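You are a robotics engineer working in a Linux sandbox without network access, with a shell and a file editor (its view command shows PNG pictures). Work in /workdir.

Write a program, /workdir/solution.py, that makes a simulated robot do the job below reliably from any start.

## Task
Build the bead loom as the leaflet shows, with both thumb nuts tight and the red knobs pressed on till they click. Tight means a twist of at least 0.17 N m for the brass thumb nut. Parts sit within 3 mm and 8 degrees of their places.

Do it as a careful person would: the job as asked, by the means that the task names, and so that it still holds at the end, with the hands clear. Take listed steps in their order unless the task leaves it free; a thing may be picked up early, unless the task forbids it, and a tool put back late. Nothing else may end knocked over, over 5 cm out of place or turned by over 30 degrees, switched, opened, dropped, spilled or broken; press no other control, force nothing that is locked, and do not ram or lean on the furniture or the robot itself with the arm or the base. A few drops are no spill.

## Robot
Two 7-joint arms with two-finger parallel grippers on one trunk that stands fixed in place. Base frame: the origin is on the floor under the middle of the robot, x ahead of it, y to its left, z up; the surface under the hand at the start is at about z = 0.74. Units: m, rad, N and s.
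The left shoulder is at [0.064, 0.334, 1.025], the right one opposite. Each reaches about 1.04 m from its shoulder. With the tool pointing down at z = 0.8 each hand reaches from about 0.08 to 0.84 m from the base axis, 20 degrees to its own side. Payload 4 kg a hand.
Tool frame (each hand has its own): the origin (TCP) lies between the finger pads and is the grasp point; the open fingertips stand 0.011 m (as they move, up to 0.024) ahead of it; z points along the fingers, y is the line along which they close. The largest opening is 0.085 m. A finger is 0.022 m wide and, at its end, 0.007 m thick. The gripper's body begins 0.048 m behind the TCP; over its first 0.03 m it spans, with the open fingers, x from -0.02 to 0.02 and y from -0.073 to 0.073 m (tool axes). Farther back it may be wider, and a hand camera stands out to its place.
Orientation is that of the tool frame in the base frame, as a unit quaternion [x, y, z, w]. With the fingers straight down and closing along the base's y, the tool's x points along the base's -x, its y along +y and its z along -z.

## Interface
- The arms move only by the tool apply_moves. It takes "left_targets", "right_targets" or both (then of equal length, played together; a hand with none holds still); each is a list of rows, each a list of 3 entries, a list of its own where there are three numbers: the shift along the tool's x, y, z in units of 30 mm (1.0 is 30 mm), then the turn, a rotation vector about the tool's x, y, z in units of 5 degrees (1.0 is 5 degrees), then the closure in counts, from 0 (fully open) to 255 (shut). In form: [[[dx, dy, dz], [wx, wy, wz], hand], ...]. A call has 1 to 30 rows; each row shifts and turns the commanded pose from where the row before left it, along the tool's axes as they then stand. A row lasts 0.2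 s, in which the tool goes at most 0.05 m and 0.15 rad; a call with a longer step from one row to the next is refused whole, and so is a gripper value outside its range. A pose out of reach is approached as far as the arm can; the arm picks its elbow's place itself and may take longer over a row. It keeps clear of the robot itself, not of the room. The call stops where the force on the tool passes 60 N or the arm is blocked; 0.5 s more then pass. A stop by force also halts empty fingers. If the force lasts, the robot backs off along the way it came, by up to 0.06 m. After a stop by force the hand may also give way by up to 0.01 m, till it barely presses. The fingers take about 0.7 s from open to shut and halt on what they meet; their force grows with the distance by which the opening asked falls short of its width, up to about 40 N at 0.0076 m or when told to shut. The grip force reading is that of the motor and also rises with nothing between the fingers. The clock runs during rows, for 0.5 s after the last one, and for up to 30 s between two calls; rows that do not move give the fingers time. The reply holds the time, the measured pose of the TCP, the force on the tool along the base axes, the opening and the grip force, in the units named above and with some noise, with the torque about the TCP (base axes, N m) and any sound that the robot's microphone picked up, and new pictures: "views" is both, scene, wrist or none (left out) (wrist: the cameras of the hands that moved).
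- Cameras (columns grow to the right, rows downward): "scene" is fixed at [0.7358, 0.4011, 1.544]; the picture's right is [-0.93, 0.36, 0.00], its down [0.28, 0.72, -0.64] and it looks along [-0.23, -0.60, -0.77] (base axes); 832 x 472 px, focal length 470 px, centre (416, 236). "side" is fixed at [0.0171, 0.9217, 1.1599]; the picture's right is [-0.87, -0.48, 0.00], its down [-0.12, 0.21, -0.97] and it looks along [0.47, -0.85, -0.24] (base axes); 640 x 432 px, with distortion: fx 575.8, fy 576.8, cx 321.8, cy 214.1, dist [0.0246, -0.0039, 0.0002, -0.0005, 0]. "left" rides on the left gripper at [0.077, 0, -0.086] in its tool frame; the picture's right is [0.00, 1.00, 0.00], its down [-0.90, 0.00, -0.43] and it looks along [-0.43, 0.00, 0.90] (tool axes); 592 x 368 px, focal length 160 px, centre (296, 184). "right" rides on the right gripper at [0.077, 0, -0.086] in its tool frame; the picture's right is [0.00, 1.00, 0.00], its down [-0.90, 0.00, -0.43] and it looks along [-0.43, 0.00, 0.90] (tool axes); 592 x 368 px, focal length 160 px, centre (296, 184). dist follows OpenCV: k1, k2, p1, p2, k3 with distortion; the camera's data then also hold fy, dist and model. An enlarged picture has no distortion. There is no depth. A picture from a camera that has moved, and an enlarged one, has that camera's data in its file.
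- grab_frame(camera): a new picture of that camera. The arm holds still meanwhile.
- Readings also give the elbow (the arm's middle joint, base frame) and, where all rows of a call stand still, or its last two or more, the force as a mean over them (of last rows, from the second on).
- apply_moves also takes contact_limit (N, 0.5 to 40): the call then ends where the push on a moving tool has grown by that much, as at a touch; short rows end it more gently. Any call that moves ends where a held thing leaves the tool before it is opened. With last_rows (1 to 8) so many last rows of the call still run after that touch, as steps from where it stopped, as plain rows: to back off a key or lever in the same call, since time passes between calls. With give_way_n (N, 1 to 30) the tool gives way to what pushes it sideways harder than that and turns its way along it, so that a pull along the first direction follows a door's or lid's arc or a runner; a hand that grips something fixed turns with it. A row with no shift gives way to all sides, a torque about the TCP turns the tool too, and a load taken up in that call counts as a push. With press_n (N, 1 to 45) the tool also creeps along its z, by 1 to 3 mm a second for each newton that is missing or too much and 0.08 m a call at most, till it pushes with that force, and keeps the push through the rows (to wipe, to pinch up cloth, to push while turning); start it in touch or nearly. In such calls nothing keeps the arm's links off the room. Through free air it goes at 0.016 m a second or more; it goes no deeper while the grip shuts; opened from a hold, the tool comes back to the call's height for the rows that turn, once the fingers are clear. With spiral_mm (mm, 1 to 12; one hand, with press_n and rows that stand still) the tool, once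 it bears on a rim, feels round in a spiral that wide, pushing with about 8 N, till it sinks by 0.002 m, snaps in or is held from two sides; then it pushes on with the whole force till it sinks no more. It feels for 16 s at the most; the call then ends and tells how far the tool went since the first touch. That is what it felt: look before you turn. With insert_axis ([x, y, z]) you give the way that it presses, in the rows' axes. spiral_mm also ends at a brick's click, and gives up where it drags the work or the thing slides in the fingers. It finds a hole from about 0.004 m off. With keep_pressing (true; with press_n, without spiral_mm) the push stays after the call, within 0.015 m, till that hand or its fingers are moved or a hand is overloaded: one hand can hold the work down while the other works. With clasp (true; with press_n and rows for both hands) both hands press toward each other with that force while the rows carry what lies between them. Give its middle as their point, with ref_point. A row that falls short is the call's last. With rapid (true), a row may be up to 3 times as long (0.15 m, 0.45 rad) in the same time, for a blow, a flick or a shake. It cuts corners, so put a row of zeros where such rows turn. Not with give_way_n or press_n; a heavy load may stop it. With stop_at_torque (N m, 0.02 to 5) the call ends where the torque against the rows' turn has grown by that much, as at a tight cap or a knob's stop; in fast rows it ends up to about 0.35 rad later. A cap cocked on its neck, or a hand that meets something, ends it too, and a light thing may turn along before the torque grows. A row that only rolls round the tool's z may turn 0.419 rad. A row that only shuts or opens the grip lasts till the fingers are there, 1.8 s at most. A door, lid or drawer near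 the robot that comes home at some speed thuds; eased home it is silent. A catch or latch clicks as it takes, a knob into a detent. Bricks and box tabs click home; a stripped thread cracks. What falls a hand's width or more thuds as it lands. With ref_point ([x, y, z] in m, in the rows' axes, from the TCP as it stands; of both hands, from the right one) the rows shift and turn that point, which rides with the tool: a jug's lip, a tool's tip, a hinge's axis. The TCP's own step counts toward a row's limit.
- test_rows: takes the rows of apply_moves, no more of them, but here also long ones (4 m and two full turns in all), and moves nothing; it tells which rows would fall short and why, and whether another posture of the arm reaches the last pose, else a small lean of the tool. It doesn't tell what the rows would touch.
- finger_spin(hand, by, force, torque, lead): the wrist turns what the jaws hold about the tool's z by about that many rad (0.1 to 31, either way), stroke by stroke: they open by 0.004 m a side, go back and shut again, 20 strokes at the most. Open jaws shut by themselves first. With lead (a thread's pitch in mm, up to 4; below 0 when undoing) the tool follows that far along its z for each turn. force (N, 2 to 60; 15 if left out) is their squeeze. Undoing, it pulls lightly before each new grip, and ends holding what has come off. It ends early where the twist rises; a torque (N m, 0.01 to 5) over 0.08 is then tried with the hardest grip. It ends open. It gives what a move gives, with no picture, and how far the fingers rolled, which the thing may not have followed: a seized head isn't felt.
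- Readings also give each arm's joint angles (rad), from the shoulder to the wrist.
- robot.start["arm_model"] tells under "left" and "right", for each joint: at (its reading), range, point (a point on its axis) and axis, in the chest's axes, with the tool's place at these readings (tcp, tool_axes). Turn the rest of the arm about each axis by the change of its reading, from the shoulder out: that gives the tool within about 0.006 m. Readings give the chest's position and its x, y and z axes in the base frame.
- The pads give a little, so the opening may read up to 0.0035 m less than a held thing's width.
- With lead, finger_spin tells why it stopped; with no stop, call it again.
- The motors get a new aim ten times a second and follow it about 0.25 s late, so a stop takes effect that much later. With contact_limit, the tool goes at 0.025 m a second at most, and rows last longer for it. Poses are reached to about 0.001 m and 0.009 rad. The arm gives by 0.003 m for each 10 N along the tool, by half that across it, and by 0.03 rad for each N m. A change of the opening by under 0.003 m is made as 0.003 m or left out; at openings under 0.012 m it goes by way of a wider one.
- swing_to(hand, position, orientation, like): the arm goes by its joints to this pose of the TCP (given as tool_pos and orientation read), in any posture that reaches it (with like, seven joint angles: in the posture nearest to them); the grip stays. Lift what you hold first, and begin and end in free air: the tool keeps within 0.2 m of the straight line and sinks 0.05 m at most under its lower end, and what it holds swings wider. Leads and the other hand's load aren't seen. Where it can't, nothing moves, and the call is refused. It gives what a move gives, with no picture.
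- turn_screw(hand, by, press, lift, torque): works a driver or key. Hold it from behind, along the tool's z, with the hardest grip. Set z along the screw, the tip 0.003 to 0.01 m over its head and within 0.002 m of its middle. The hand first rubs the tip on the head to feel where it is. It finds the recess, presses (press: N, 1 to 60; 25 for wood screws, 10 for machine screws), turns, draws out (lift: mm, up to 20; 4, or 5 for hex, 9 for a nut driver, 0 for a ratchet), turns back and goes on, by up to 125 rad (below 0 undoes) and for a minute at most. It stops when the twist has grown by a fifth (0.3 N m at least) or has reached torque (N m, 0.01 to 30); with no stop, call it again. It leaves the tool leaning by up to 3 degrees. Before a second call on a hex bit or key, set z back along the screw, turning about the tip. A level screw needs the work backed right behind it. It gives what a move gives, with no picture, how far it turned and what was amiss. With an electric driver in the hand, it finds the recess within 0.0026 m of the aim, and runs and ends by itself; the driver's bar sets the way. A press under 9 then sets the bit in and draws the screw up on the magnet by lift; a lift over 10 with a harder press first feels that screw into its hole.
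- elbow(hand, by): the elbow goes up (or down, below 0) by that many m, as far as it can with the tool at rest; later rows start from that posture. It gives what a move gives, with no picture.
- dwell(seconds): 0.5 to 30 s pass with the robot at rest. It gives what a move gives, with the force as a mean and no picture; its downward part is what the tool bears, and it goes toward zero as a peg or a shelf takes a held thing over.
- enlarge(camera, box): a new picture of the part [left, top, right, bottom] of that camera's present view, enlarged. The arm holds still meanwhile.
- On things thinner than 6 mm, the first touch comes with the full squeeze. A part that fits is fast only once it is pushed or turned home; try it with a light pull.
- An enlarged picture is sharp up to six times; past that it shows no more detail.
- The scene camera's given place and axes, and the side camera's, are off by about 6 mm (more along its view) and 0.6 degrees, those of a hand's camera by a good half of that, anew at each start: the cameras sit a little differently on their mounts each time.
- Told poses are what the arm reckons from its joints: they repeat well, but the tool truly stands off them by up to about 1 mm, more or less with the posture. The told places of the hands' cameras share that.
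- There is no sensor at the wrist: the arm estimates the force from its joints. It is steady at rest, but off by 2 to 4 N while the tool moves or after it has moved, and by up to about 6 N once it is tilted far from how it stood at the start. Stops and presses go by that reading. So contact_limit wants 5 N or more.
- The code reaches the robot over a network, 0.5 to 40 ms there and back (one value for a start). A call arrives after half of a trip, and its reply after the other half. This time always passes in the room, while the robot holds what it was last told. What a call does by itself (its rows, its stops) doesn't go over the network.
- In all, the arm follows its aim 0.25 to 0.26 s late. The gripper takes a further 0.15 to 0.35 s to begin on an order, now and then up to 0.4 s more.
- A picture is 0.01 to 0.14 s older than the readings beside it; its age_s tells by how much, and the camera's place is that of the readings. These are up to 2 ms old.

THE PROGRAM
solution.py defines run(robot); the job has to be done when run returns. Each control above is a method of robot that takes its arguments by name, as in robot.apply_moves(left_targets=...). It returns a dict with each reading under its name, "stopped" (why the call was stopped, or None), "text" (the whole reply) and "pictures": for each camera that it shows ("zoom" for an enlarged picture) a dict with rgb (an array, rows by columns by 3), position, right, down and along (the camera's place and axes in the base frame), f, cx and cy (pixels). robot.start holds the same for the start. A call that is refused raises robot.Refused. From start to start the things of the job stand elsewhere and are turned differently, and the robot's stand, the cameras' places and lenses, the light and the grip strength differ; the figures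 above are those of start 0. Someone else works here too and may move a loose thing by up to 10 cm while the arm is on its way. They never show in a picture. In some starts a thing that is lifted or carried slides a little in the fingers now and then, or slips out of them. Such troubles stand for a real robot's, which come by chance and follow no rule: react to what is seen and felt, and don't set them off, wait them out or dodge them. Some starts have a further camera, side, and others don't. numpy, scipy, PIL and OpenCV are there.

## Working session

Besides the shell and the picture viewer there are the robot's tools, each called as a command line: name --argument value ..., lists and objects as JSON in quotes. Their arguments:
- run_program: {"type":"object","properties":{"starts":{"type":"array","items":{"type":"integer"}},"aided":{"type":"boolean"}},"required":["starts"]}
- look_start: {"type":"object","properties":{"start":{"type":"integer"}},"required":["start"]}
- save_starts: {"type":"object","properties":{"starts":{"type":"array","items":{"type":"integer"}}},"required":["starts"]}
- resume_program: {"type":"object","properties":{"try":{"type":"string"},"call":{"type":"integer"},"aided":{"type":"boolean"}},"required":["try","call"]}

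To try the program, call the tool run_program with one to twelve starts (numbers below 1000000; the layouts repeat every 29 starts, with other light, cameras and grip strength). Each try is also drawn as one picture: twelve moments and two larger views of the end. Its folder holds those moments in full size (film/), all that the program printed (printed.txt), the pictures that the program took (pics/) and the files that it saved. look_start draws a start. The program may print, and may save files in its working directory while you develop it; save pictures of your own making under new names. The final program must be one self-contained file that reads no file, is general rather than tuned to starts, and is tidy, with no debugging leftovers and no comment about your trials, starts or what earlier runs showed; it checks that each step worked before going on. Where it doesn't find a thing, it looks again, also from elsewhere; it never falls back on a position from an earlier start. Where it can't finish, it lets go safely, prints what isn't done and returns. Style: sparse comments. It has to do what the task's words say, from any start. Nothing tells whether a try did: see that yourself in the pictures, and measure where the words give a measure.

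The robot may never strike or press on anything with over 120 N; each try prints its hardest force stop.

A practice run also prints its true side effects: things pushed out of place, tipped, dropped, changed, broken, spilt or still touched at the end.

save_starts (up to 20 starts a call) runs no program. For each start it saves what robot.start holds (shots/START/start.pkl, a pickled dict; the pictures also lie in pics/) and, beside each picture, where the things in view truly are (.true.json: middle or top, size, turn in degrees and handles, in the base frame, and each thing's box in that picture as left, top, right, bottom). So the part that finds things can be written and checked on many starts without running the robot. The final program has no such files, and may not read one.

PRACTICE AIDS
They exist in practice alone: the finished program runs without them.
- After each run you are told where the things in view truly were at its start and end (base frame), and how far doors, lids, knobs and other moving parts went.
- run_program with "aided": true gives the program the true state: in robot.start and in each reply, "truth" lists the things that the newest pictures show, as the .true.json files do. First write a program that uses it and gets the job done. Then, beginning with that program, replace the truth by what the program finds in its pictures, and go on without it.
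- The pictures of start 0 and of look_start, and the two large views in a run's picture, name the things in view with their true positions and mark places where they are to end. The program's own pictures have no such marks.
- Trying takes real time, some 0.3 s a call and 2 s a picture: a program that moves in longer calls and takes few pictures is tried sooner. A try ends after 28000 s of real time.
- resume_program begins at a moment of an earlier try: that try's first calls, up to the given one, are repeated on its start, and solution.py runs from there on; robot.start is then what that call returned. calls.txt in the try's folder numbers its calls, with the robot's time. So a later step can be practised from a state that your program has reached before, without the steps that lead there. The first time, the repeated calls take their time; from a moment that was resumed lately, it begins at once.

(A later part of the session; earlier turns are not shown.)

run_program --starts '[3,6,11,12,13,14,15,16,24,25]'

```text
start 3: the program ran to its end; ended at 1264 s after 832 calls; force stops 0; side effects: none; picture: runs/036_start3/film.png
truly, at the start (base frame, m): bolted loom side middle [0.481, -0.276, 0.801], turned 69.0 degrees; plain loom side middle [0.662, -0.283, 0.746], turned -88.0 degrees; oak spacer tube middle [0.717, -0.085, 0.8], turned -95.0 degrees; spring comb middle [0.659, -0.08, 0.8], turned -95.0 degrees; warp roller middle [0.602, -0.075, 0.812], turned -95.0 degrees; black ratchet disc middle [0.507, -0.003, 0.744], turned 166.0 degrees; oak spacer tube middle [0.729, -0.493, 0.8], turned -105.0 degrees; spring comb middle [0.673, -0.477, 0.8], turned -105.0 degrees; warp roller middle [0.617, -0.462, 0.812], turned -105.0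 degrees; black ratchet disc middle [0.745, -0.389, 0.744], turned -150.0 degrees; brass thumb nut middle [0.617, 0.05, 0.745], turned 119.0 degrees; red roller knob middle [0.369, -0.178, 0.75], turned -169.0 degrees; brass thumb nut middle [0.544, -0.47, 0.745], turned 71.0 degrees; red roller knob middle [0.449, -0.495, 0.75], turned -59.0 degrees; long divider middle [0.632, 0.53, 0.76], turned -90.0 degrees; teal cord reel middle [0.487, 0.32, 0.757], turned -90.0 degrees
truly, at the end (base frame, m): bolted loom side middle [0.478, -0.272, 0.801], turned 65.0 degrees; plain loom side middle [0.478, -0.273, 0.838], turned 65.0 degrees; oak spacer tube middle [0.473, -0.312, 0.792], turned -99.0 degrees; spring comb middle [0.497, -0.2, 0.792], turned -37.0 degrees; warp roller middle [0.529, -0.176, 0.804], turned -91.0 degrees; black ratchet disc middle [0.436, -0.374, 0.848], turned 168.0 degrees; oak spacer tube middle [0.506, -0.243, 0.792], turned -110.0 degrees; spring comb middle [0.434, -0.334, 0.792], turned -87.0 degrees; warp roller middle [0.436, -0.373, 0.804], turned -160.0 degrees; black ratchet disc middle [0.528, -0.176, 0.848], turned -109.0 degrees; brass thumb nut middle [0.473, -0.312, 0.849], turned 87.0 degrees; red roller knob middle [0.436, -0.373, 0.864], turned -169.0 degrees; brass thumb nut middle [0.505, -0.243, 0.849], turned 49.0 degrees; red roller knob middle [0.529, -0.176, 0.864], turned -58.0 degrees; gold barrel bead middle [0.554, -0.636, 0.749], turned -110.0 degrees; white pot lid middle [0.397, 0.345, 0.745], turned -90.0 degrees
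real 1860 s; []

start 6: the program ran to its end; ended at 1319 s after 847 calls; force stops 0; side effects: none; picture: runs/036_start6/film.png
truly, at the start (base frame, m): bolted loom side middle [0.565, -0.298, 0.801], turned -91.0 degrees; plain loom side middle [0.669, -0.293, 0.746], turned -89.0 degrees; oak spacer tube middle [0.707, -0.031, 0.8], turned -67.0 degrees; spring comb middle [0.653, -0.054, 0.8], turned -67.0 degrees; warp roller middle [0.6, -0.076, 0.812], turned -67.0 degrees; black ratchet disc middle [0.403, -0.174, 0.744], turned 73.0 degrees; oak spacer tube middle [0.666, -0.478, 0.8], turned -89.0 degrees; spring comb middle [0.608, -0.479, 0.8], turned -89.0 degrees; warp roller middle [0.55, -0.48, 0.812], turned -89.0 degrees; black ratchet disc middle [0.736, -0.366, 0.744], turned 174.0 degrees; brass thumb nut middle [0.514, -0.099, 0.745], turned -43.0 degrees; red roller knob middle [0.649, 0.04, 0.75], turned 29.0 degrees; brass thumb nut middle [0.442, -0.249, 0.745], turned 180.0 degrees; red roller knob middle [0.436, -0.578, 0.75], turned 142.0 degrees; gold barrel bead middle [0.554, -0.636, 0.749], turned -110.0 degrees; silver ribbed spacer middle [0.554, -0.68, 0.748], turned -73.0 degrees
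truly, at the end (base frame, m): bolted loom side middle [0.481, -0.24, 0.801], turned -156.0 degrees; plain loom side middle [0.482, -0.24, 0.838], turned -156.0 degrees; oak spacer tube middle [0.441, -0.245, 0.792], turned -136.0 degrees; spring comb middle [0.555, -0.224, 0.792], turned -131.0 degrees; warp roller middle [0.579, -0.192, 0.804], turned -151.0 degrees; black ratchet disc middle [0.403, -0.174, 0.744], turned 73.0 degrees; oak spacer tube middle [0.511, -0.214, 0.792], turned -154.0 degrees; spring comb middle [0.419, -0.284, 0.792], turned -173.0 degrees; warp roller middle [0.38, -0.28, 0.804], turned -96.0 degrees; black ratchet disc middle [0.736, -0.366, 0.744], turned 174.0 degrees; brass thumb nut middle [0.511, -0.214, 0.849], turned -137.0 degrees; red roller knob middle [0.649, 0.04, 0.75], turned 29.0 degrees; brass thumb nut middle [0.427, -0.22, 0.745], turned 179.0 degrees; red roller knob middle [0.436, -0.578, 0.75], turned 142.0 degrees; gold barrel bead middle [0.554, -0.636, 0.749], turned -110.0 degrees; white pot lid middle [0.397, 0.345, 0.745], turned -90.0 degrees
Stopped: the plain side is not where it was. Not done: thumb nut, thumb nut, ratchet disc, ratchet disc, knob, knob
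real 1693 s; ['438:measure_loom:the plain side is not where it was', '484:measure_loom:the plain side is not where it was', '526:measure_loom:the plain side is not where it was', '587:measure_loom:the plain side is not where it was', '641:measure_loom:the plain side is not where it was', '684:measure_loom:the plain side is not where it was', '731:measure_loom:the plain side is not where it was', '782:measure_loom:the plain side is not where it was', '840:measure_loom:the plain side is not where it was']

start 11: the program ran to its end; ended at 1245 s after 829 calls; force stops 0; side effects: none; picture: runs/036_start11/film.png
truly, at the start (base frame, m): bolted loom side middle [0.412, -0.168, 0.801], turned -144.0 degrees; plain loom side middle [0.65, -0.203, 0.746], turned -95.0 degrees; oak spacer tube middle [0.583, 0.102, 0.8], turned -61.0 degrees; spring comb middle [0.533, 0.074, 0.8], turned -61.0 degrees; warp roller middle [0.482, 0.046, 0.812], turned -61.0 degrees; black ratchet disc middle [0.766, 0.073, 0.744], turned 83.0 degrees; oak spacer tube middle [0.616, -0.379, 0.8], turned -77.0 degrees; spring comb middle [0.56, -0.393, 0.8], turned -77.0 degrees; warp roller middle [0.503, -0.406, 0.812], turned -77.0 degrees; black ratchet disc middle [0.723, -0.303, 0.744], turned 5.0 degrees; brass thumb nut middle [0.626, -0.021, 0.745], turned 172.0 degrees; red roller knob middle [0.694, 0.024, 0.75], turned 148.0 degrees; brass thumb nut middle [0.572, -0.197, 0.745], turned 82.0 degrees; red roller knob middle [0.71, -0.428, 0.75], turned 14.0 degrees; teal cord reel middle [0.487, 0.42, 0.757], turned -90.0 degrees; white pot lid middle [0.397, 0.445, 0.745], turned -90.0 degrees
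truly, at the end (base frame, m): bolted loom side middle [0.418, -0.174, 0.801], turned -147.0 degrees; plain loom side middle [0.419, -0.173, 0.838], turned -146.0 degrees; oak spacer tube middle [0.379, -0.184, 0.792], turned -64.0 degrees; spring comb middle [0.488, -0.145, 0.792], turned -75.0 degrees; warp roller middle [0.325, -0.229, 0.804], turned -69.0 degrees; black ratchet disc middle [0.325, -0.229, 0.848], turned 39.0 degrees; oak spacer tube middle [0.444, -0.142, 0.792], turned -75.0 degrees; spring comb middle [0.364, -0.226, 0.792], turned -30.0 degrees; warp roller middle [0.507, -0.109, 0.804], turned -20.0 degrees; black ratchet disc middle [0.507, -0.109, 0.848], turned 43.0 degrees; brass thumb nut middle [0.443, -0.143, 0.849], turned 144.0 degrees; red roller knob middle [0.325, -0.229, 0.864], turned 149.0 degrees; brass thumb nut middle [0.38, -0.184, 0.849], turned 51.0 degrees; red roller knob middle [0.507, -0.109, 0.864], turned 16.0 degrees; white pot lid middle [0.397, 0.445, 0.745], turned -90.0 degrees; teal cord reel middle [0.487, 0.42, 0.757], turned -90.0 degrees
real 1886 s; []

start 12: the program ran to its end; ended at 1347 s after 893 calls; force stops 0; side effects: none; picture: runs/036_start12/film.png
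truly, at the start (base frame, m): bolted loom side middle [0.563, -0.227, 0.801], turned -87.0 degrees; plain loom side middle [0.652, -0.211, 0.746], turned 88.0 degrees; oak spacer tube middle [0.657, 0.024, 0.8], turned -95.0 degrees; spring comb middle [0.599, 0.029, 0.8], turned -95.0 degrees; warp roller middle [0.542, 0.033, 0.812], turned -95.0 degrees; black ratchet disc middle [0.423, -0.119, 0.744], turned -50.0 degrees; oak spacer tube middle [0.717, -0.402, 0.8], turned -81.0 degrees; spring comb middle [0.66, -0.411, 0.8], turned -81.0 degrees; warp roller middle [0.602, -0.419, 0.812], turned -81.0 degrees; black ratchet disc middle [0.721, -0.551, 0.744], turned -155.0 degrees; brass thumb nut middle [0.62, 0.105, 0.745], turned 100.0 degrees; red roller knob middle [0.798, 0.071, 0.75], turned -127.0 degrees; brass thumb nut middle [0.606, -0.488, 0.745], turned 58.0 degrees; red roller knob middle [0.443, -0.268, 0.75], turned -163.0 degrees; oak parts rack middle [0.599, 0.029, 0.758], turned -95.0 degrees; gold barrel bead middle [0.554, -0.586, 0.749], turned -110.0 degrees
truly, at the end (base frame, m): bolted loom side middle [0.559, -0.227, 0.801], turned -92.0 degrees; plain loom side middle [0.559, -0.227, 0.838], turned -92.0 degrees; oak spacer tube middle [0.546, -0.264, 0.792], turned -102.0 degrees; spring comb middle [0.571, -0.301, 0.792], turned -144.0 degrees; warp roller middle [0.55, -0.335, 0.804], turned -87.0 degrees; black ratchet disc middle [0.559, -0.117, 0.848], turned -56.0 degrees; oak spacer tube middle [0.548, -0.188, 0.792], turned -84.0 degrees; spring comb middle [0.577, -0.153, 0.792], turned -46.0 degrees; warp roller middle [0.559, -0.117, 0.804], turned -115.0 degrees; black ratchet disc middle [0.55, -0.335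, 0.848], turned -161.0 degrees; brass thumb nut middle [0.549, -0.188, 0.849], turned -44.0 degrees; red roller knob middle [0.55, -0.335, 0.864], turned 166.0 degrees; brass thumb nut middle [0.546, -0.264, 0.849], turned 80.0 degrees; red roller knob middle [0.559, -0.117, 0.864], turned -166.0 degrees; white pot lid middle [0.397, 0.395, 0.745], turned -90.0 degrees; gold barrel bead middle [0.554, -0.586, 0.749], turned -110.0 degrees
real 1972 s; ['296:line_up:the thumb nut slipped out of the fingers', '713:inspect:the ratchet disc is not where it was', '838:set_down:the knob slipped out of the fingers']

start 13: the program ran to its end; ended at 1811 s after 1135 calls; force stops 0; side effects: none; picture: runs/036_start13/film.png
truly, at the start (base frame, m): bolted loom side middle [0.434, -0.179, 0.801], turned -33.0 degrees; plain loom side middle [0.66, -0.179, 0.746], turned -90.0 degrees; oak spacer tube middle [0.639, 0.06, 0.8], turned -104.0 degrees; spring comb middle [0.583, 0.074, 0.8], turned -104.0 degrees; warp roller middle [0.527, 0.089, 0.812], turned -104.0 degrees; black ratchet disc middle [0.467, -0.043, 0.744], turned -155.0 degrees; oak spacer tube middle [0.699, -0.373, 0.8], turned -95.0 degrees; spring comb middle [0.641, -0.368, 0.8], turned -95.0 degrees; warp roller middle [0.584, -0.362, 0.812], turned -95.0 degrees; black ratchet disc middle [0.546, -0.459, 0.744], turned 110.0 degrees; brass thumb nut middle [0.49, 0.166, 0.745], turned -34.0 degrees; red roller knob middle [0.653, 0.15, 0.75], turned -82.0 degrees; brass thumb nut middle [0.502, -0.38, 0.745], turned -126.0 degrees; red roller knob middle [0.702, -0.43, 0.75], turned -107.0 degrees; crystal barrel middle [0.554, -0.624, 0.754], turned -77.0 degrees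; silver ribbed spacer middle [0.554, -0.58, 0.748], turned -73.0 degrees
truly, at the end (base frame, m): bolted loom side middle [0.407, -0.217, 0.801], turned -63.0 degrees; plain loom side middle [0.407, -0.217, 0.838], turned -63.0 degrees; oak spacer tube middle [0.414, -0.255, 0.792], turned -133.0 degrees; spring comb middle [0.454, -0.276, 0.792], turned -137.0 degrees; warp roller middle [0.452, -0.316, 0.804], turned 140.0 degrees; black ratchet disc middle [0.353, -0.121, 0.848], turned -154.0 degrees; oak spacer tube middle [0.379, -0.188, 0.792], turned -124.0 degrees; spring comb middle [0.386, -0.144, 0.792], turned -162.0 degrees; warp roller middle [0.353, -0.121, 0.804], turned -84.0 degrees; black ratchet disc middle [0.453, -0.316, 0.848], turned 135.0 degrees; brass thumb nut middle [0.414, -0.256, 0.849], turned -58.0 degrees; red roller knob middle [0.452, -0.316, 0.864], turned -85.0 degrees; brass thumb nut middle [0.379, -0.188, 0.849], turned -178.0 degrees; red roller knob middle [0.353, -0.121, 0.865], turned -43.0 degrees; white pot lid middle [0.397, 0.445, 0.745], turned -90.0 degrees; teal cord reel middle [0.487, 0.42, 0.757], turned -90.0 degrees
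real 2410 s; ['247:inspect:the plain side is not where it was', '524:measure_loom:the plain side is not where it was', '587:measure_loom:the plain side is not where it was', '633:measure_loom:the plain side is not where it was', '717:measure_loom:the plain side is not where it was']

start 14: the program ran to its end; ended at 1308 s after 859 calls; force stops 0; side effects: none; picture: runs/036_start14/film.png
truly, at the start (base frame, m): bolted loom side middle [0.622, -0.226, 0.801], turned -81.0 degrees; plain loom side middle [0.715, -0.232, 0.746], turned -90.0 degrees; oak spacer tube middle [0.662, -0.044, 0.8], turned -97.0 degrees; spring comb middle [0.604, -0.038, 0.8], turned -97.0 degrees; warp roller middle [0.547, -0.031, 0.812], turned -97.0 degrees; black ratchet disc middle [0.678, 0.042, 0.744], turned 155.0 degrees; oak spacer tube middle [0.683, -0.476, 0.8], turned -115.0 degrees; spring comb middle [0.63, -0.452, 0.8], turned -115.0 degrees; warp roller middle [0.578, -0.428, 0.812], turned -115.0 degrees; black ratchet disc middle [0.743, -0.599, 0.744], turned -148.0 degrees; brass thumb nut middle [0.717, 0.123, 0.745], turned 94.0 degrees; red roller knob middle [0.746, 0.018, 0.75], turned 159.0 degrees; brass thumb nut middle [0.753, -0.459, 0.745], turned -44.0 degrees; red roller knob middle [0.37, -0.305, 0.75], turned 36.0 degrees; teal cord reel middle [0.537, 0.37, 0.757], turned -90.0 degrees; white pot lid middle [0.447, 0.395, 0.745], turned -90.0 degrees
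truly, at the end (base frame, m): bolted loom side middle [0.618, -0.224, 0.801], turned -86.0 degrees; plain loom side middle [0.618, -0.224, 0.838], turned -86.0 degrees; oak spacer tube middle [0.609, -0.263, 0.792], turned -101.0 degrees; spring comb middle [0.637, -0.297, 0.792], turned -137.0 degrees; warp roller middle [0.621, -0.333, 0.804], turned -83.0 degrees; black ratchet disc middle [0.606, -0.116, 0.848], turned 152.0 degrees; oak spacer tube middle [0.604, -0.187, 0.792], turned -119.0 degrees; spring comb middle [0.627, -0.149, 0.792], turned -71.0 degrees; warp roller middle [0.606, -0.115, 0.804], turned -140.0 degrees; black ratchet disc middle [0.621, -0.333, 0.848], turned -138.0 degrees; brass thumb nut middle [0.609, -0.263, 0.849], turned 76.0 degrees; red roller knob middle [0.621, -0.333, 0.865], turned 154.0 degrees; brass thumb nut middle [0.604, -0.187, 0.849], turned -70.0 degrees; red roller knob middle [0.606, -0.115, 0.864], turned 34.0 degrees; white pot lid middle [0.447, 0.395, 0.745], turned -90.0 degrees; gold barrel bead middle [0.604, -0.586, 0.749], turned -110.0 degrees
real 1904 s; ['747:inspect:the knob is not where it was']

start 15: the program ran to its end; ended at 1218 s after 792 calls; force stops 0; side effects: none; picture: runs/036_start15/film.png
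truly, at the start (base frame, m): bolted loom side middle [0.472, -0.209, 0.801], turned 6.0 degrees; plain loom side middle [0.709, -0.194, 0.746], turned -92.0 degrees; oak spacer tube middle [0.651, 0.042, 0.8], turned -75.0 degrees; spring comb middle [0.595, 0.026, 0.8], turned -75.0 degrees; warp roller middle [0.539, 0.011, 0.812], turned -75.0 degrees; black ratchet disc middle [0.623, 0.109, 0.744], turned 156.0 degrees; oak spacer tube middle [0.713, -0.392, 0.8], turned -91.0 degrees; spring comb middle [0.655, -0.39, 0.8], turned -91.0 degrees; warp roller middle [0.597, -0.389, 0.812], turned -91.0 degrees; black ratchet disc middle [0.62, -0.3, 0.744], turned -39.0 degrees; brass thumb nut middle [0.54, -0.09, 0.745], turned 77.0 degrees; red roller knob middle [0.759, 0.149, 0.75], turned -134.0 degrees; brass thumb nut middle [0.472, -0.283, 0.745], turned 169.0 degrees; red roller knob middle [0.503, -0.388, 0.75], turned -165.0 degrees; teal cord reel middle [0.487, 0.42, 0.757], turned -90.0 degrees; short divider middle [0.612, 0.417, 0.76], turned 0.0 degrees
truly, at the end (base frame, m): bolted loom side middle [0.473, -0.207, 0.801], turned 4.0 degrees; plain loom side middle [0.473, -0.207, 0.838], turned 4.0 degrees; oak spacer tube middle [0.512, -0.217, 0.792], turned -76.0 degrees; spring comb middle [0.546, -0.188, 0.792], turned -76.0 degrees; warp roller middle [0.582, -0.204, 0.804], turned -114.0 degrees; black ratchet disc middle [0.582, -0.204, 0.848], turned 145.0 degrees; oak spacer tube middle [0.435, -0.222, 0.792], turned -90.0 degrees; spring comb middle [0.399, -0.198, 0.792], turned -90.0 degrees; warp roller middle [0.365, -0.22, 0.804], turned -70.0 degrees; black ratchet disc middle [0.365, -0.22, 0.848], turned -32.0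 degrees; brass thumb nut middle [0.436, -0.222, 0.849], turned 55.0 degrees; red roller knob middle [0.582, -0.204, 0.864], turned -80.0 degrees; brass thumb nut middle [0.512, -0.216, 0.849], turned 163.0 degrees; red roller knob middle [0.365, -0.22, 0.864], turned -170.0 degrees; white pot lid middle [0.397, 0.445, 0.745], turned -90.0 degrees; teal cord reel middle [0.487, 0.42, 0.757], turned -90.0 degrees
real 1755 s; []

start 16: the program ran to its end; ended at 430 s after 265 calls; force stops 0; side effects: none; picture: runs/036_start16/film.png
truly, at the start (base frame, m): bolted loom side middle [0.467, -0.136, 0.801], turned -107.0 degrees; plain loom side middle [0.611, -0.191, 0.746], turned 105.0 degrees; oak spacer tube middle [0.661, 0.054, 0.8], turned -98.0 degrees; spring comb middle [0.604, 0.062, 0.8], turned -98.0 degrees; warp roller middle [0.546, 0.07, 0.812], turned -98.0 degrees; black ratchet disc middle [0.757, 0.123, 0.744], turned 54.0 degrees; oak spacer tube middle [0.685, -0.424, 0.8], turned -106.0 degrees; spring comb middle [0.629, -0.408, 0.8], turned -106.0 degrees; warp roller middle [0.573, -0.392, 0.812], turned -106.0 degrees; black ratchet disc middle [0.726, -0.501, 0.744], turned 3.0 degrees; brass thumb nut middle [0.714, 0.179, 0.745], turned 58.0 degrees; red roller knob middle [0.359, -0.048, 0.75], turned 137.0 degrees; brass thumb nut middle [0.484, -0.339, 0.745], turned -160.0 degrees; red roller knob middle [0.729, -0.265, 0.75], turned -91.0 degrees; crystal barrel middle [0.554, -0.624, 0.754], turned -77.0 degrees; silver ribbed spacer middle [0.554, -0.58, 0.748], turned -73.0 degrees
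truly, at the end (base frame, m): bolted loom side middle [0.466, -0.134, 0.801], turned -107.0 degrees; plain loom side middle [0.611, -0.191, 0.746], turned 105.0 degrees; oak spacer tube middle [0.444, -0.166, 0.792], turned -94.0 degrees; spring comb middle [0.539, -0.226, 0.747], turned -54.0 degrees; warp roller middle [0.429, -0.236, 0.804], turned -98.0 degrees; black ratchet disc middle [0.757, 0.123, 0.744], turned 54.0 degrees; oak spacer tube middle [0.466, -0.094, 0.792], turned -108.0 degrees; spring comb middle [0.488, -0.138, 0.759], turned 152.0 degrees; warp roller middle [0.495, -0.028, 0.804], turned -18.0 degrees; black ratchet disc middle [0.726, -0.501, 0.744], turned 3.0 degrees; brass thumb nut middle [0.714, 0.179, 0.745], turned 58.0 degrees; red roller knob middle [0.359, -0.048, 0.75], turned 137.0 degrees; brass thumb nut middle [0.484, -0.339, 0.745], turned -160.0 degrees; red roller knob middle [0.729, -0.265, 0.75], turned -91.0 degrees; white pot lid middle [0.397, 0.445, 0.745], turned -90.0 degrees; teal cord reel middle [0.487, 0.42, 0.757], turned -90.0 degrees
Stopped: the comb cannot be picked up. Not done: comb, plain side, thumb nut, thumb nut, ratchet disc, ratchet disc, knob, knob
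real 593 s; ['253:review:a comb has left its hole', '254:fetch:the comb cannot be picked up', '255:fetch:the comb cannot be picked up', '256:fetch:the comb cannot be picked up', '257:fetch:the comb cannot be picked up', '258:fetch:the comb cannot be picked up', '259:fetch:the comb cannot be picked up', '260:fetch:the comb cannot be picked up', '261:fetch:the comb cannot be picked up', '262:fetch:the comb cannot be picked up']

start 24: the program ran to its end; ended at 1207 s after 804 calls; force stops 0; side effects: none; picture: runs/036_start24/film.png
truly, at the start (base frame, m): bolted loom side middle [0.39, -0.428, 0.801], turned 100.0 degrees; plain loom side middle [0.682, -0.18, 0.746], turned 95.0 degrees; oak spacer tube middle [0.727, 0.032, 0.8], turned -92.0 degrees; spring comb middle [0.669, 0.034, 0.8], turned -92.0 degrees; warp roller middle [0.611, 0.035, 0.812], turned -92.0 degrees; black ratchet disc middle [0.536, 0.067, 0.744], turned -158.0 degrees; oak spacer tube middle [0.711, -0.404, 0.8], turned -79.0 degrees; spring comb middle [0.654, -0.414, 0.8], turned -79.0 degrees; warp roller middle [0.597, -0.425, 0.812], turned -79.0 degrees; black ratchet disc middle [0.584, -0.249, 0.744], turned -138.0 degrees; brass thumb nut middle [0.442, -0.176, 0.745], turned -30.0 degrees; red roller knob middle [0.581, 0.158, 0.75], turned -21.0 degrees; brass thumb nut middle [0.531, -0.168, 0.745], turned -155.0 degrees; red roller knob middle [0.442, -0.233, 0.75], turned -139.0 degrees; gold barrel bead middle [0.554, -0.536, 0.749], turned -110.0 degrees; silver ribbed spacer middle [0.554, -0.58, 0.748], turned -73.0 degrees
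truly, at the end (base frame, m): bolted loom side middle [0.384, -0.428, 0.801], turned 97.0 degrees; plain loom side middle [0.384, -0.428, 0.838], turned 97.0 degrees; oak spacer tube middle [0.392, -0.388, 0.792], turned -92.0 degrees; spring comb middle [0.362, -0.356, 0.792], turned -119.0 degrees; warp roller middle [0.377, -0.319, 0.804], turned -67.0 degrees; black ratchet disc middle [0.377, -0.319, 0.848], turned -171.0 degrees; oak spacer tube middle [0.401, -0.465, 0.792], turned -81.0 degrees; spring comb middle [0.379, -0.503, 0.792], turned -31.0 degrees; warp roller middle [0.402, -0.536, 0.804], turned -108.0 degrees; black ratchet disc middle [0.402, -0.536, 0.848], turned -142.0 degrees; brass thumb nut middle [0.392, -0.389, 0.849], turned 177.0 degrees; red roller knob middle [0.377, -0.319, 0.864], turned -24.0 degrees; brass thumb nut middle [0.401, -0.464, 0.849], turned -178.0 degrees; red roller knob middle [0.402, -0.536, 0.864], turned -142.0 degrees; white pot lid middle [0.397, 0.445, 0.745], turned -90.0 degrees; teal cord reel middle [0.487, 0.42, 0.757], turned -90.0 degrees
real 1717 s; []

start 25: the program ran to its end; ended at 1277 s after 842 calls; force stops 0; side effects: none; picture: runs/036_start25/film.png
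truly, at the start (base frame, m): bolted loom side middle [0.482, -0.257, 0.801], turned -16.0 degrees; plain loom side middle [0.701, -0.325, 0.746], turned -97.0 degrees; oak spacer tube middle [0.717, -0.066, 0.8], turned -111.0 degrees; spring comb middle [0.663, -0.045, 0.8], turned -111.0 degrees; warp roller middle [0.609, -0.025, 0.812], turned -111.0 degrees; black ratchet disc middle [0.597, 0.051, 0.744], turned 82.0 degrees; oak spacer tube middle [0.603, -0.515, 0.8], turned -80.0 degrees; spring comb middle [0.546, -0.525, 0.8], turned -80.0 degrees; warp roller middle [0.489, -0.535, 0.812], turned -80.0 degrees; black ratchet disc middle [0.612, -0.36, 0.744], turned -18.0 degrees; brass thumb nut middle [0.529, -0.02, 0.745], turned 57.0 degrees; red roller knob middle [0.518, -0.135, 0.75], turned 65.0 degrees; brass thumb nut middle [0.717, -0.538, 0.745], turned -163.0 degrees; red roller knob middle [0.561, -0.422, 0.75], turned 3.0 degrees; oak parts rack middle [0.546, -0.525, 0.758], turned -80.0 degrees; gold barrel bead middle [0.554, -0.636, 0.749], turned -110.0 degrees
truly, at the end (base frame, m): bolted loom side middle [0.488, -0.256, 0.801], turned -19.0 degrees; plain loom side middle [0.487, -0.256, 0.838], turned -19.0 degrees; oak spacer tube middle [0.521, -0.281, 0.792], turned -112.0 degrees; spring comb middle [0.563, -0.267, 0.792], turned -114.0 degrees; warp roller middle [0.383, -0.226, 0.804], turned -124.0 degrees; black ratchet disc middle [0.383, -0.227, 0.848], turned 82.0 degrees; oak spacer tube middle [0.448, -0.256, 0.792], turned -83.0 degrees; spring comb middle [0.422, -0.22, 0.792], turned -92.0 degrees; warp roller middle [0.59, -0.295, 0.804], turned -90.0 degrees; black ratchet disc middle [0.59, -0.296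, 0.848], turned -37.0 degrees; brass thumb nut middle [0.448, -0.256, 0.849], turned 40.0 degrees; red roller knob middle [0.59, -0.295, 0.864], turned 69.0 degrees; brass thumb nut middle [0.52, -0.28, 0.849], turned 172.0 degrees; red roller knob middle [0.383, -0.226, 0.864], turned 4.0 degrees; oak parts rack middle [0.546, -0.524, 0.758], turned -80.0 degrees; gold barrel bead middle [0.554, -0.636, 0.749], turned -110.0 degrees
real 1861 s; ['300:line_up:the thumb nut slipped out of the fingers']
```

```bash
cd /workdir && wc -l src/* && cat mk.sh && cp -r src src_v4 && ls runs | tail -20
```

```text
  103 src/a_head.py
   66 src/b_shot.py
  199 src/c_survey.py
  220 src/d_fit.py
  229 src/e_arm.py
  151 src/f_parts.py
  364 src/g_bench.py
  237 src/h_hands.py
  320 src/i_build.py
 1889 total
#!/bin/bash
cd /workdir
cat src/[a-y]_*.py > solution.py
if [ "$1" != final ]; then cat dev/harness.py $1 >> solution.py; fi
python3 -m py_compile solution.py
030_start27
030_start3
030_start4
030_start7
030_start9
031_start4
032_start4
033_start4
034_start4
035_start4
036_start11
036_start12
036_start13
036_start14
036_start15
036_start16
036_start24
036_start25
036_start3
036_start6
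```

```bash
cd /workdir && cat src/a_head* src/e_arm* 
```

```text
"""Builds the bead loom: spacers, combs, rollers, plain side, nuts, discs, knobs."""
import collections
import itertools

import cv2
import numpy as np
from scipy import ndimage
from scipy.spatial import cKDTree
from scipy.spatial.transform import Rotation

MM = 0.001
TABLE = 0.74
UP = np.array([0.0, 0.0, 1.0])


class Trouble(Exception):
    """A step did not work out."""


# ---------------------------------------------------------------- geometry

def frame(p=(0, 0, 0), R=None):
    T = np.eye(4)
    T[:3, 3] = p
    if R is not None:
        T[:3, :3] = R
    return T


def turn(vector):
    return Rotation.from_rotvec(vector).as_matrix()


def turn_of(R):
    return Rotation.from_matrix(R).as_rotvec()


def flat(x, y, z, yaw=0.0):
    return frame((x, y, z), turn(UP * yaw))


def yaw_of(T):
    return np.arctan2(T[1, 0], T[0, 0])


def tilt_of(T):
    return np.arccos(np.clip(T[2, 2], -1, 1))


def carry(T, P):
    return np.asarray(P) @ T[:3, :3].T + T[:3, 3]


def shifted(T, by):
    return frame(T[:3, 3] + by, T[:3, :3])


def nudged(T, step):
    return T @ frame(step[:3], turn(step[3:]))


def swung(R, axis):
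    """The attitude R, turned the shortest way till its z lies along axis."""
    across = np.cross(R[:, 2], unit(axis))
    return turn(unit(across) * np.arcsin(min(norm(across), 1))) @ R


def wrap(angle):
    return (angle + np.pi) % (2 * np.pi) - np.pi


def unit(v):
    return v / (np.linalg.norm(v, axis=-1, keepdims=True) + 1e-12)


inv = np.linalg.inv
norm = np.linalg.norm


def fingertip(width):
    """How far the fingertips stand ahead of the TCP at this opening."""
    return np.sqrt(0.057 ** 2 - (width / 2 - 0.0058) ** 2) - 0.033


def hand_blocks(width):
    """The hand as tapered blocks in the tool frame, eight corners each."""
    tip, h = fingertip(width), width / 2

    def block(x, near, far):
        return np.array([(a, b, z) for y0, y1, z in (near, far) for a in x for b in (y0, y1)])

    finger = [block((-0.011, 0.011), (h, h + 0.008, tip), (h, h + 0.015, tip - 0.012)),
              block((-0.011, 0.011), (h, h + 0.015, tip - 0.012), (h, h + 0.015, tip - 0.038)),
              block((-0.014, 0.014), (h + 0.006, h + 0.016, tip - 0.032), (h, h + 0.031, tip - 0.043)),
              block((-0.019, 0.019), (h, h + 0.031, tip - 0.041), (0.005, 0.064 + 0.1 * width, -0.09))]
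    return finger + [b * (1, -1, 1) for b in finger] + [
        block((-0.017, 0.017), (-0.02, 0.02, -0.046), (-0.045, 0.045, -0.075)),
        block((-0.04, 0.04), (-0.04, 0.04, -0.092), (-0.048, 0.048, -0.26)),
        block((-0.062, -0.033), (-0.017, 0.017, -0.078), (-0.017, 0.017, -0.12)),
        block((0.06, 0.097), (-0.016, 0.016, -0.079), (-0.016, 0.016, -0.115)),
        block((0.03, 0.078), (-0.047, 0.047, -0.133), (-0.047, 0.047, -0.16))]


# ---------------------------------------------------------------- arms

OPEN = 0.0852


class Slipped(Trouble):
    """What the hand held has left it."""


def attitude(heading, lean=0.0, roll=0.0):
    """Fingers down with the camera toward heading; lean swings the fingers to the camera's side."""
    return turn(UP * heading) @ turn((roll, -lean, 0)) @ np.diag([1.0, -1, -1])


def tilt_and_heading(R):
    tilt = unit(np.cross(-UP, R[:3, 2])) * np.arccos(np.clip(-R[2, 2], -1, 1))
    return tilt, yaw_of(turn(-tilt) @ R[:3, :3])


class Arm:
    def __init__(self, robot, side):
        self.robot, self.side = robot, side
        model = robot.start["arm_model"][side]
        joints = np.array(model["point"]) + robot.start["chest position"]
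        self.shoulder = np.append(joints[0, :2], joints[1, 2])
        self.upper, self.fore = norm(joints[3] - joints[1]), norm(joints[5] - joints[3])
        self.reach, self.limits, self.cramped = self.upper + self.fore - 0.016, np.array([2.2, 1.95, 2.4]), False
        self.hand_length = norm(np.subtract(model["tcp"], model["point"][5]))
        self.roll_sign = np.sign(model["axis"][6][2])
        self.mount, self.calibrated = np.eye(4), False
        self.closure, self.load, self.clicks = 0, None, 0
        self.read(robot.start)
        self.aim = self.pose
        first = Shot(robot.start["pictures"][side], self)
        self.lens = first.f, first.centre, first.size
        self.camera = inv(self.pose) @ first.told
        self.white = np.full(3, 190.0)
        self.white = table_colour(first)

    def read(self, reply):
        def own(name):
            return reply[f"{self.side}_{name}"]

        self.pose = frame(own("tool_pos"), Rotation.from_quat(own("orientation")).as_matrix())
        self.force, self.torque = np.array(own("wrist_force")), np.array(own("ft_torque"))
        self.width, self.joints = own("grip_width"), own("joint angles")
        self.stopped, self.text = reply["stopped"], reply["text"]

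    @property
    def at(self):
        return self.pose[:3, 3]

    def bearing(self, p):
        return np.arctan2(p[1] - self.shoulder[1], p[0] - self.shoulder[0])

    def to_wrist(self, T):
        return T[:3, 3] - self.hand_length * T[:3, 2] - self.shoulder

    def stretch(self, T):
        return norm(self.to_wrist(T))

    def wrist(self, T):
        """How far the last three joints stand from their middles when the elbow is up."""
        out, far = unit(self.to_wrist(T)), self.stretch(T)
        up = unit(UP - out[2] * out)
        dip = np.arccos(np.clip((far ** 2 + self.fore ** 2 - self.upper ** 2) / (2 * far * self.fore), -1, 1))
        fore = np.cos(dip) * out - np.sin(dip) * up
        hinge = unit(np.cross(fore, T[:3, 2]))
        return np.arccos(np.clip([hinge @ np.cross(up, out), fore @ T[:3, 2], -hinge @ T[:3, 1]], -1, 1))

    def twist(self, T):
        return abs(wrap(tilt_and_heading(T)[1] - self.bearing(T[:3, 3])))

    def reaches(self, T):
        return 0.25 < self.stretch(T) < self.reach and self.twist(T) < 2.4 and (self.wrist(T) < self.limits).all()

    def eased(self, T):
        """The pose, tipped as far as it takes to bring it into reach."""
        axis = unit(np.cross(T[:3, 3] - self.shoulder, UP))
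        for angle in np.arange(0, 1, 0.01):
            tipped = frame(T[:3, 3], turn(axis * angle) @ T[:3, :3])
            if self.stretch(tipped) < self.reach + 0.003 and self.wrist(tipped)[1] < self.limits[1] + 0.02:
                break
        return tipped

    def line(self, start, goal, step=0.04):
        """Poses along a straight way; the wrist turns the way round that its joint allows."""
        (tilt0, head0), (tilt1, head1) = tilt_and_heading(start), tilt_and_heading(goal)
        p0, p1 = start[:3, 3], goal[:3, 3]
        near = self.bearing(p0) + (self.roll_sign * self.joints[6] if self.twist(start) > 2.5 else 0)
        head0, head1 = near + wrap(head0 - near), self.bearing(p1) + wrap(head1 - self.bearing(p1))
        count = int(max(norm(p1 - p0) / step, np.hypot(head1 - head0, norm(tilt1 - tilt0)) / 0.135)) + 1
        return [self.eased(frame(p0 + t * (p1 - p0),
                                 turn(tilt0 + t * (tilt1 - tilt0)) @ attitude(head0 + t * (head1 - head0))))
                for t in np.arange(1, count + 1) / count]

    def send(self, rows, **options):
        self.read(self.robot.apply_moves(**{f"{self.side}_targets": rows}, **options))
        self.clicks += any(line.startswith("heard") and ("snap" in line or "click" in line)
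                           for line in self.text.splitlines())
        if "out of reach" in self.text:
            self.aim, self.cramped = self.pose, True
            self.reach, self.limits = self.reach - 0.003, self.limits - (0.1, 0.02, 0.05)
            raise Trouble("the arm fell short of a pose")
        if "the measured one" in self.text:
            self.aim = self.pose
        elif self.stopped or "press_n" in options:
            self.recall(0)
        if self.load and self.width < self.load.width - 0.005:
            raise Slipped(f"the {self.load.name} slipped out of the fingers")

    def recall(self, slack=1.1 * MM):
        """Corrects the record of the commanded pose where it has drifted from the measured one."""
        off = inv(self.aim) @ self.pose
        self.aim = frame((self.pose if norm(off[:3, 3]) > slack else self.aim)[:3, 3],
                         (self.pose if norm(turn_of(off[:3, :3])) > 0.013 else self.aim)[:3, :3])

    def row(self, step):
        return [(step[:3] / 0.03).tolist(), (np.degrees(step[3:]) / 5).tolist(), self.closure]

    def follow(self, way, rest=0, **options):
        """Sends the poses as rows. False if something stopped the hand."""
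        rows, aims, aim = [], [], self.aim
        for goal in way:
            gap = inv(aim) @ goal
            for left in range(int(max(norm(gap[:3, 3]) / 0.047, norm(turn_of(gap[:3, :3])) / 0.145)) + 1, 0, -1):
                gap = inv(aim) @ goal
                step = np.concatenate([(gap[:3, 3] / left).round(4), (turn_of(gap[:3, :3]) / left).round(3)])
                rows.append(self.row(step))
                aim = nudged(aim, step)
                aims.append(aim)
        rows += [self.row(np.zeros(6))] * rest
        aims += [aim] * rest
        for i in range(0, len(rows), 30):
            self.aim = aims[i:i + 30][-1]
            self.send(rows[i:i + 30], **options)
            if self.stopped:
                return False
        return True

    def go(self, goal, step=0.04, rest=0, **options):
        return self.follow(self.line(self.aim, goal, step), rest, **options)

    def lift(self, by, step=0.02, rest=0, **options):
        return self.go(shifted(self.aim, UP * by), step, rest, **options)

    def spin(self, angle, pace, rest=0, **options):
        """Rolls the tool about its z, clockwise when it points down."""
        count = int(abs(angle) / pace) + 1
        step = np.array([0, 0, 0, 0, 0, round(angle / count, 3)])
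        self.aim = nudged(self.aim, count * step)
        self.send([self.row(step)] * count + [self.row(0 * step)] * rest, **options)

    def press(self, newtons, most, until=lambda: False):
        """Pushes straight down with that force, if it meets something within most."""
        idle, start = self.force[2], self.at[2]
        for _ in range(25):
            missing = newtons - (self.force[2] - idle)
            if missing < 1 or until():
                return True
            if start - self.at[2] > most or not self.lift(-np.clip(missing / 3000, MM, 0.004), 1.2 * MM, rest=1):
                break
        return False

    def raise_elbow(self):
        if abs(self.joints[2]) > 1:
            self.read(self.robot.elbow(hand=self.side, by=0.4))
            self.recall()

    def unwind(self):
        """Brings the arm into its usual posture: elbow up, fingers down, wrist not twisted."""
        ahead = self.bearing(self.at)
        goal = self.eased(frame(self.at, attitude(ahead)))
        self.cramped = False
        self.read(self.robot.swing_to(
            hand=self.side, position=self.at.tolist(), like=[self.roll_sign * ahead, 0.3, 0, 1.8, 0, 1, 0],
            orientation=Rotation.from_matrix(goal[:3, :3]).as_quat().tolist()))
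        self.aim = self.pose

    def unload(self):
        self.follow([frame(self.at, self.aim[:3, :3])], 1)

    def jaws(self, width):
        self.closure = int(np.clip(round(255 * (1 - width / OPEN)), 0, 255))
        self.follow([], 2)

    def settle(self, goal, points, within=0.3 * MM):
        """Brings points that ride with the tool to where goal puts them. The aim moves in coarse steps,
        so a few aims are tried and the best is kept."""
        tried, aim = [], goal
        self.recall()
        for attempt in range(9):
            self.go(aim, 0.02, rest=1)
            miss = carry(goal, points) - carry(self.pose, points)
            worst = norm(miss[:, :2], axis=1).max()
            if worst < within * (1 + 0.1 * attempt):
                return
            tried.append((worst, self.aim))
            dither = 0.1 * MM * attempt * np.array([np.cos(2.4 * attempt), np.sin(2.4 * attempt), 0])
            swing = turn_of(goal[:3, :3] @ self.pose[:3, :3].T)
            aim = frame(aim[:3, 3] + 0.8 * miss.mean(0) * (1, 1, 0) + dither,
                        turn(0.6 * swing * (np.abs(swing) > 0.006)) @ aim[:3, :3])
        self.go(min(tried, key=lambda t: t[0])[1], rest=1)

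    def trace_pads(self):
        self.jaws(OPEN)
        shots = [self.look(carry(self.pose, face), 0.004) for face in Pads.FACES]
        for shot in shots:
            shot.clear[:] = 1
        pose = search(Pads(), self.pose, shots, sweep(span(3, 0.3), span(3, 0.3), span(3, 0.4)))
        pose, share, traces = fit(Pads(), pose, shots, (2, 2, 2, 10, 10, 10))
        return [trace.weeded(pose) for trace in traces if share > 0.85]

    def glance(self):
        return Shot(self.robot.grab_frame(camera=self.side)["pictures"][self.side], self)

    def look(self, points, margin=0.012):
        """An enlarged picture round the points."""
        f, centre, size = self.lens
        P = carry(inv(self.pose @ self.camera @ self.mount), np.reshape(points, (-1, 3)))
        scale = f / np.maximum(P[:, 2:], 0.03)
        low, high = (centre + ((P[:, :2] - margin) * scale).min(0), centre + ((P[:, :2] + margin) * scale).max(0))
        low, high = np.clip(low, 0, size), np.clip(high, 0, size)
        half = size / 2 * np.clip(((high - low) / size).max(), 1 / 6, 0.9)
        middle = np.clip((low + high) / 2, half, size - half)
        box = np.concatenate([middle - half, middle + half]).round(1).tolist()
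        return Shot(self.robot.enlarge(camera=self.side, box=box)["pictures"]["zoom"], self)
```

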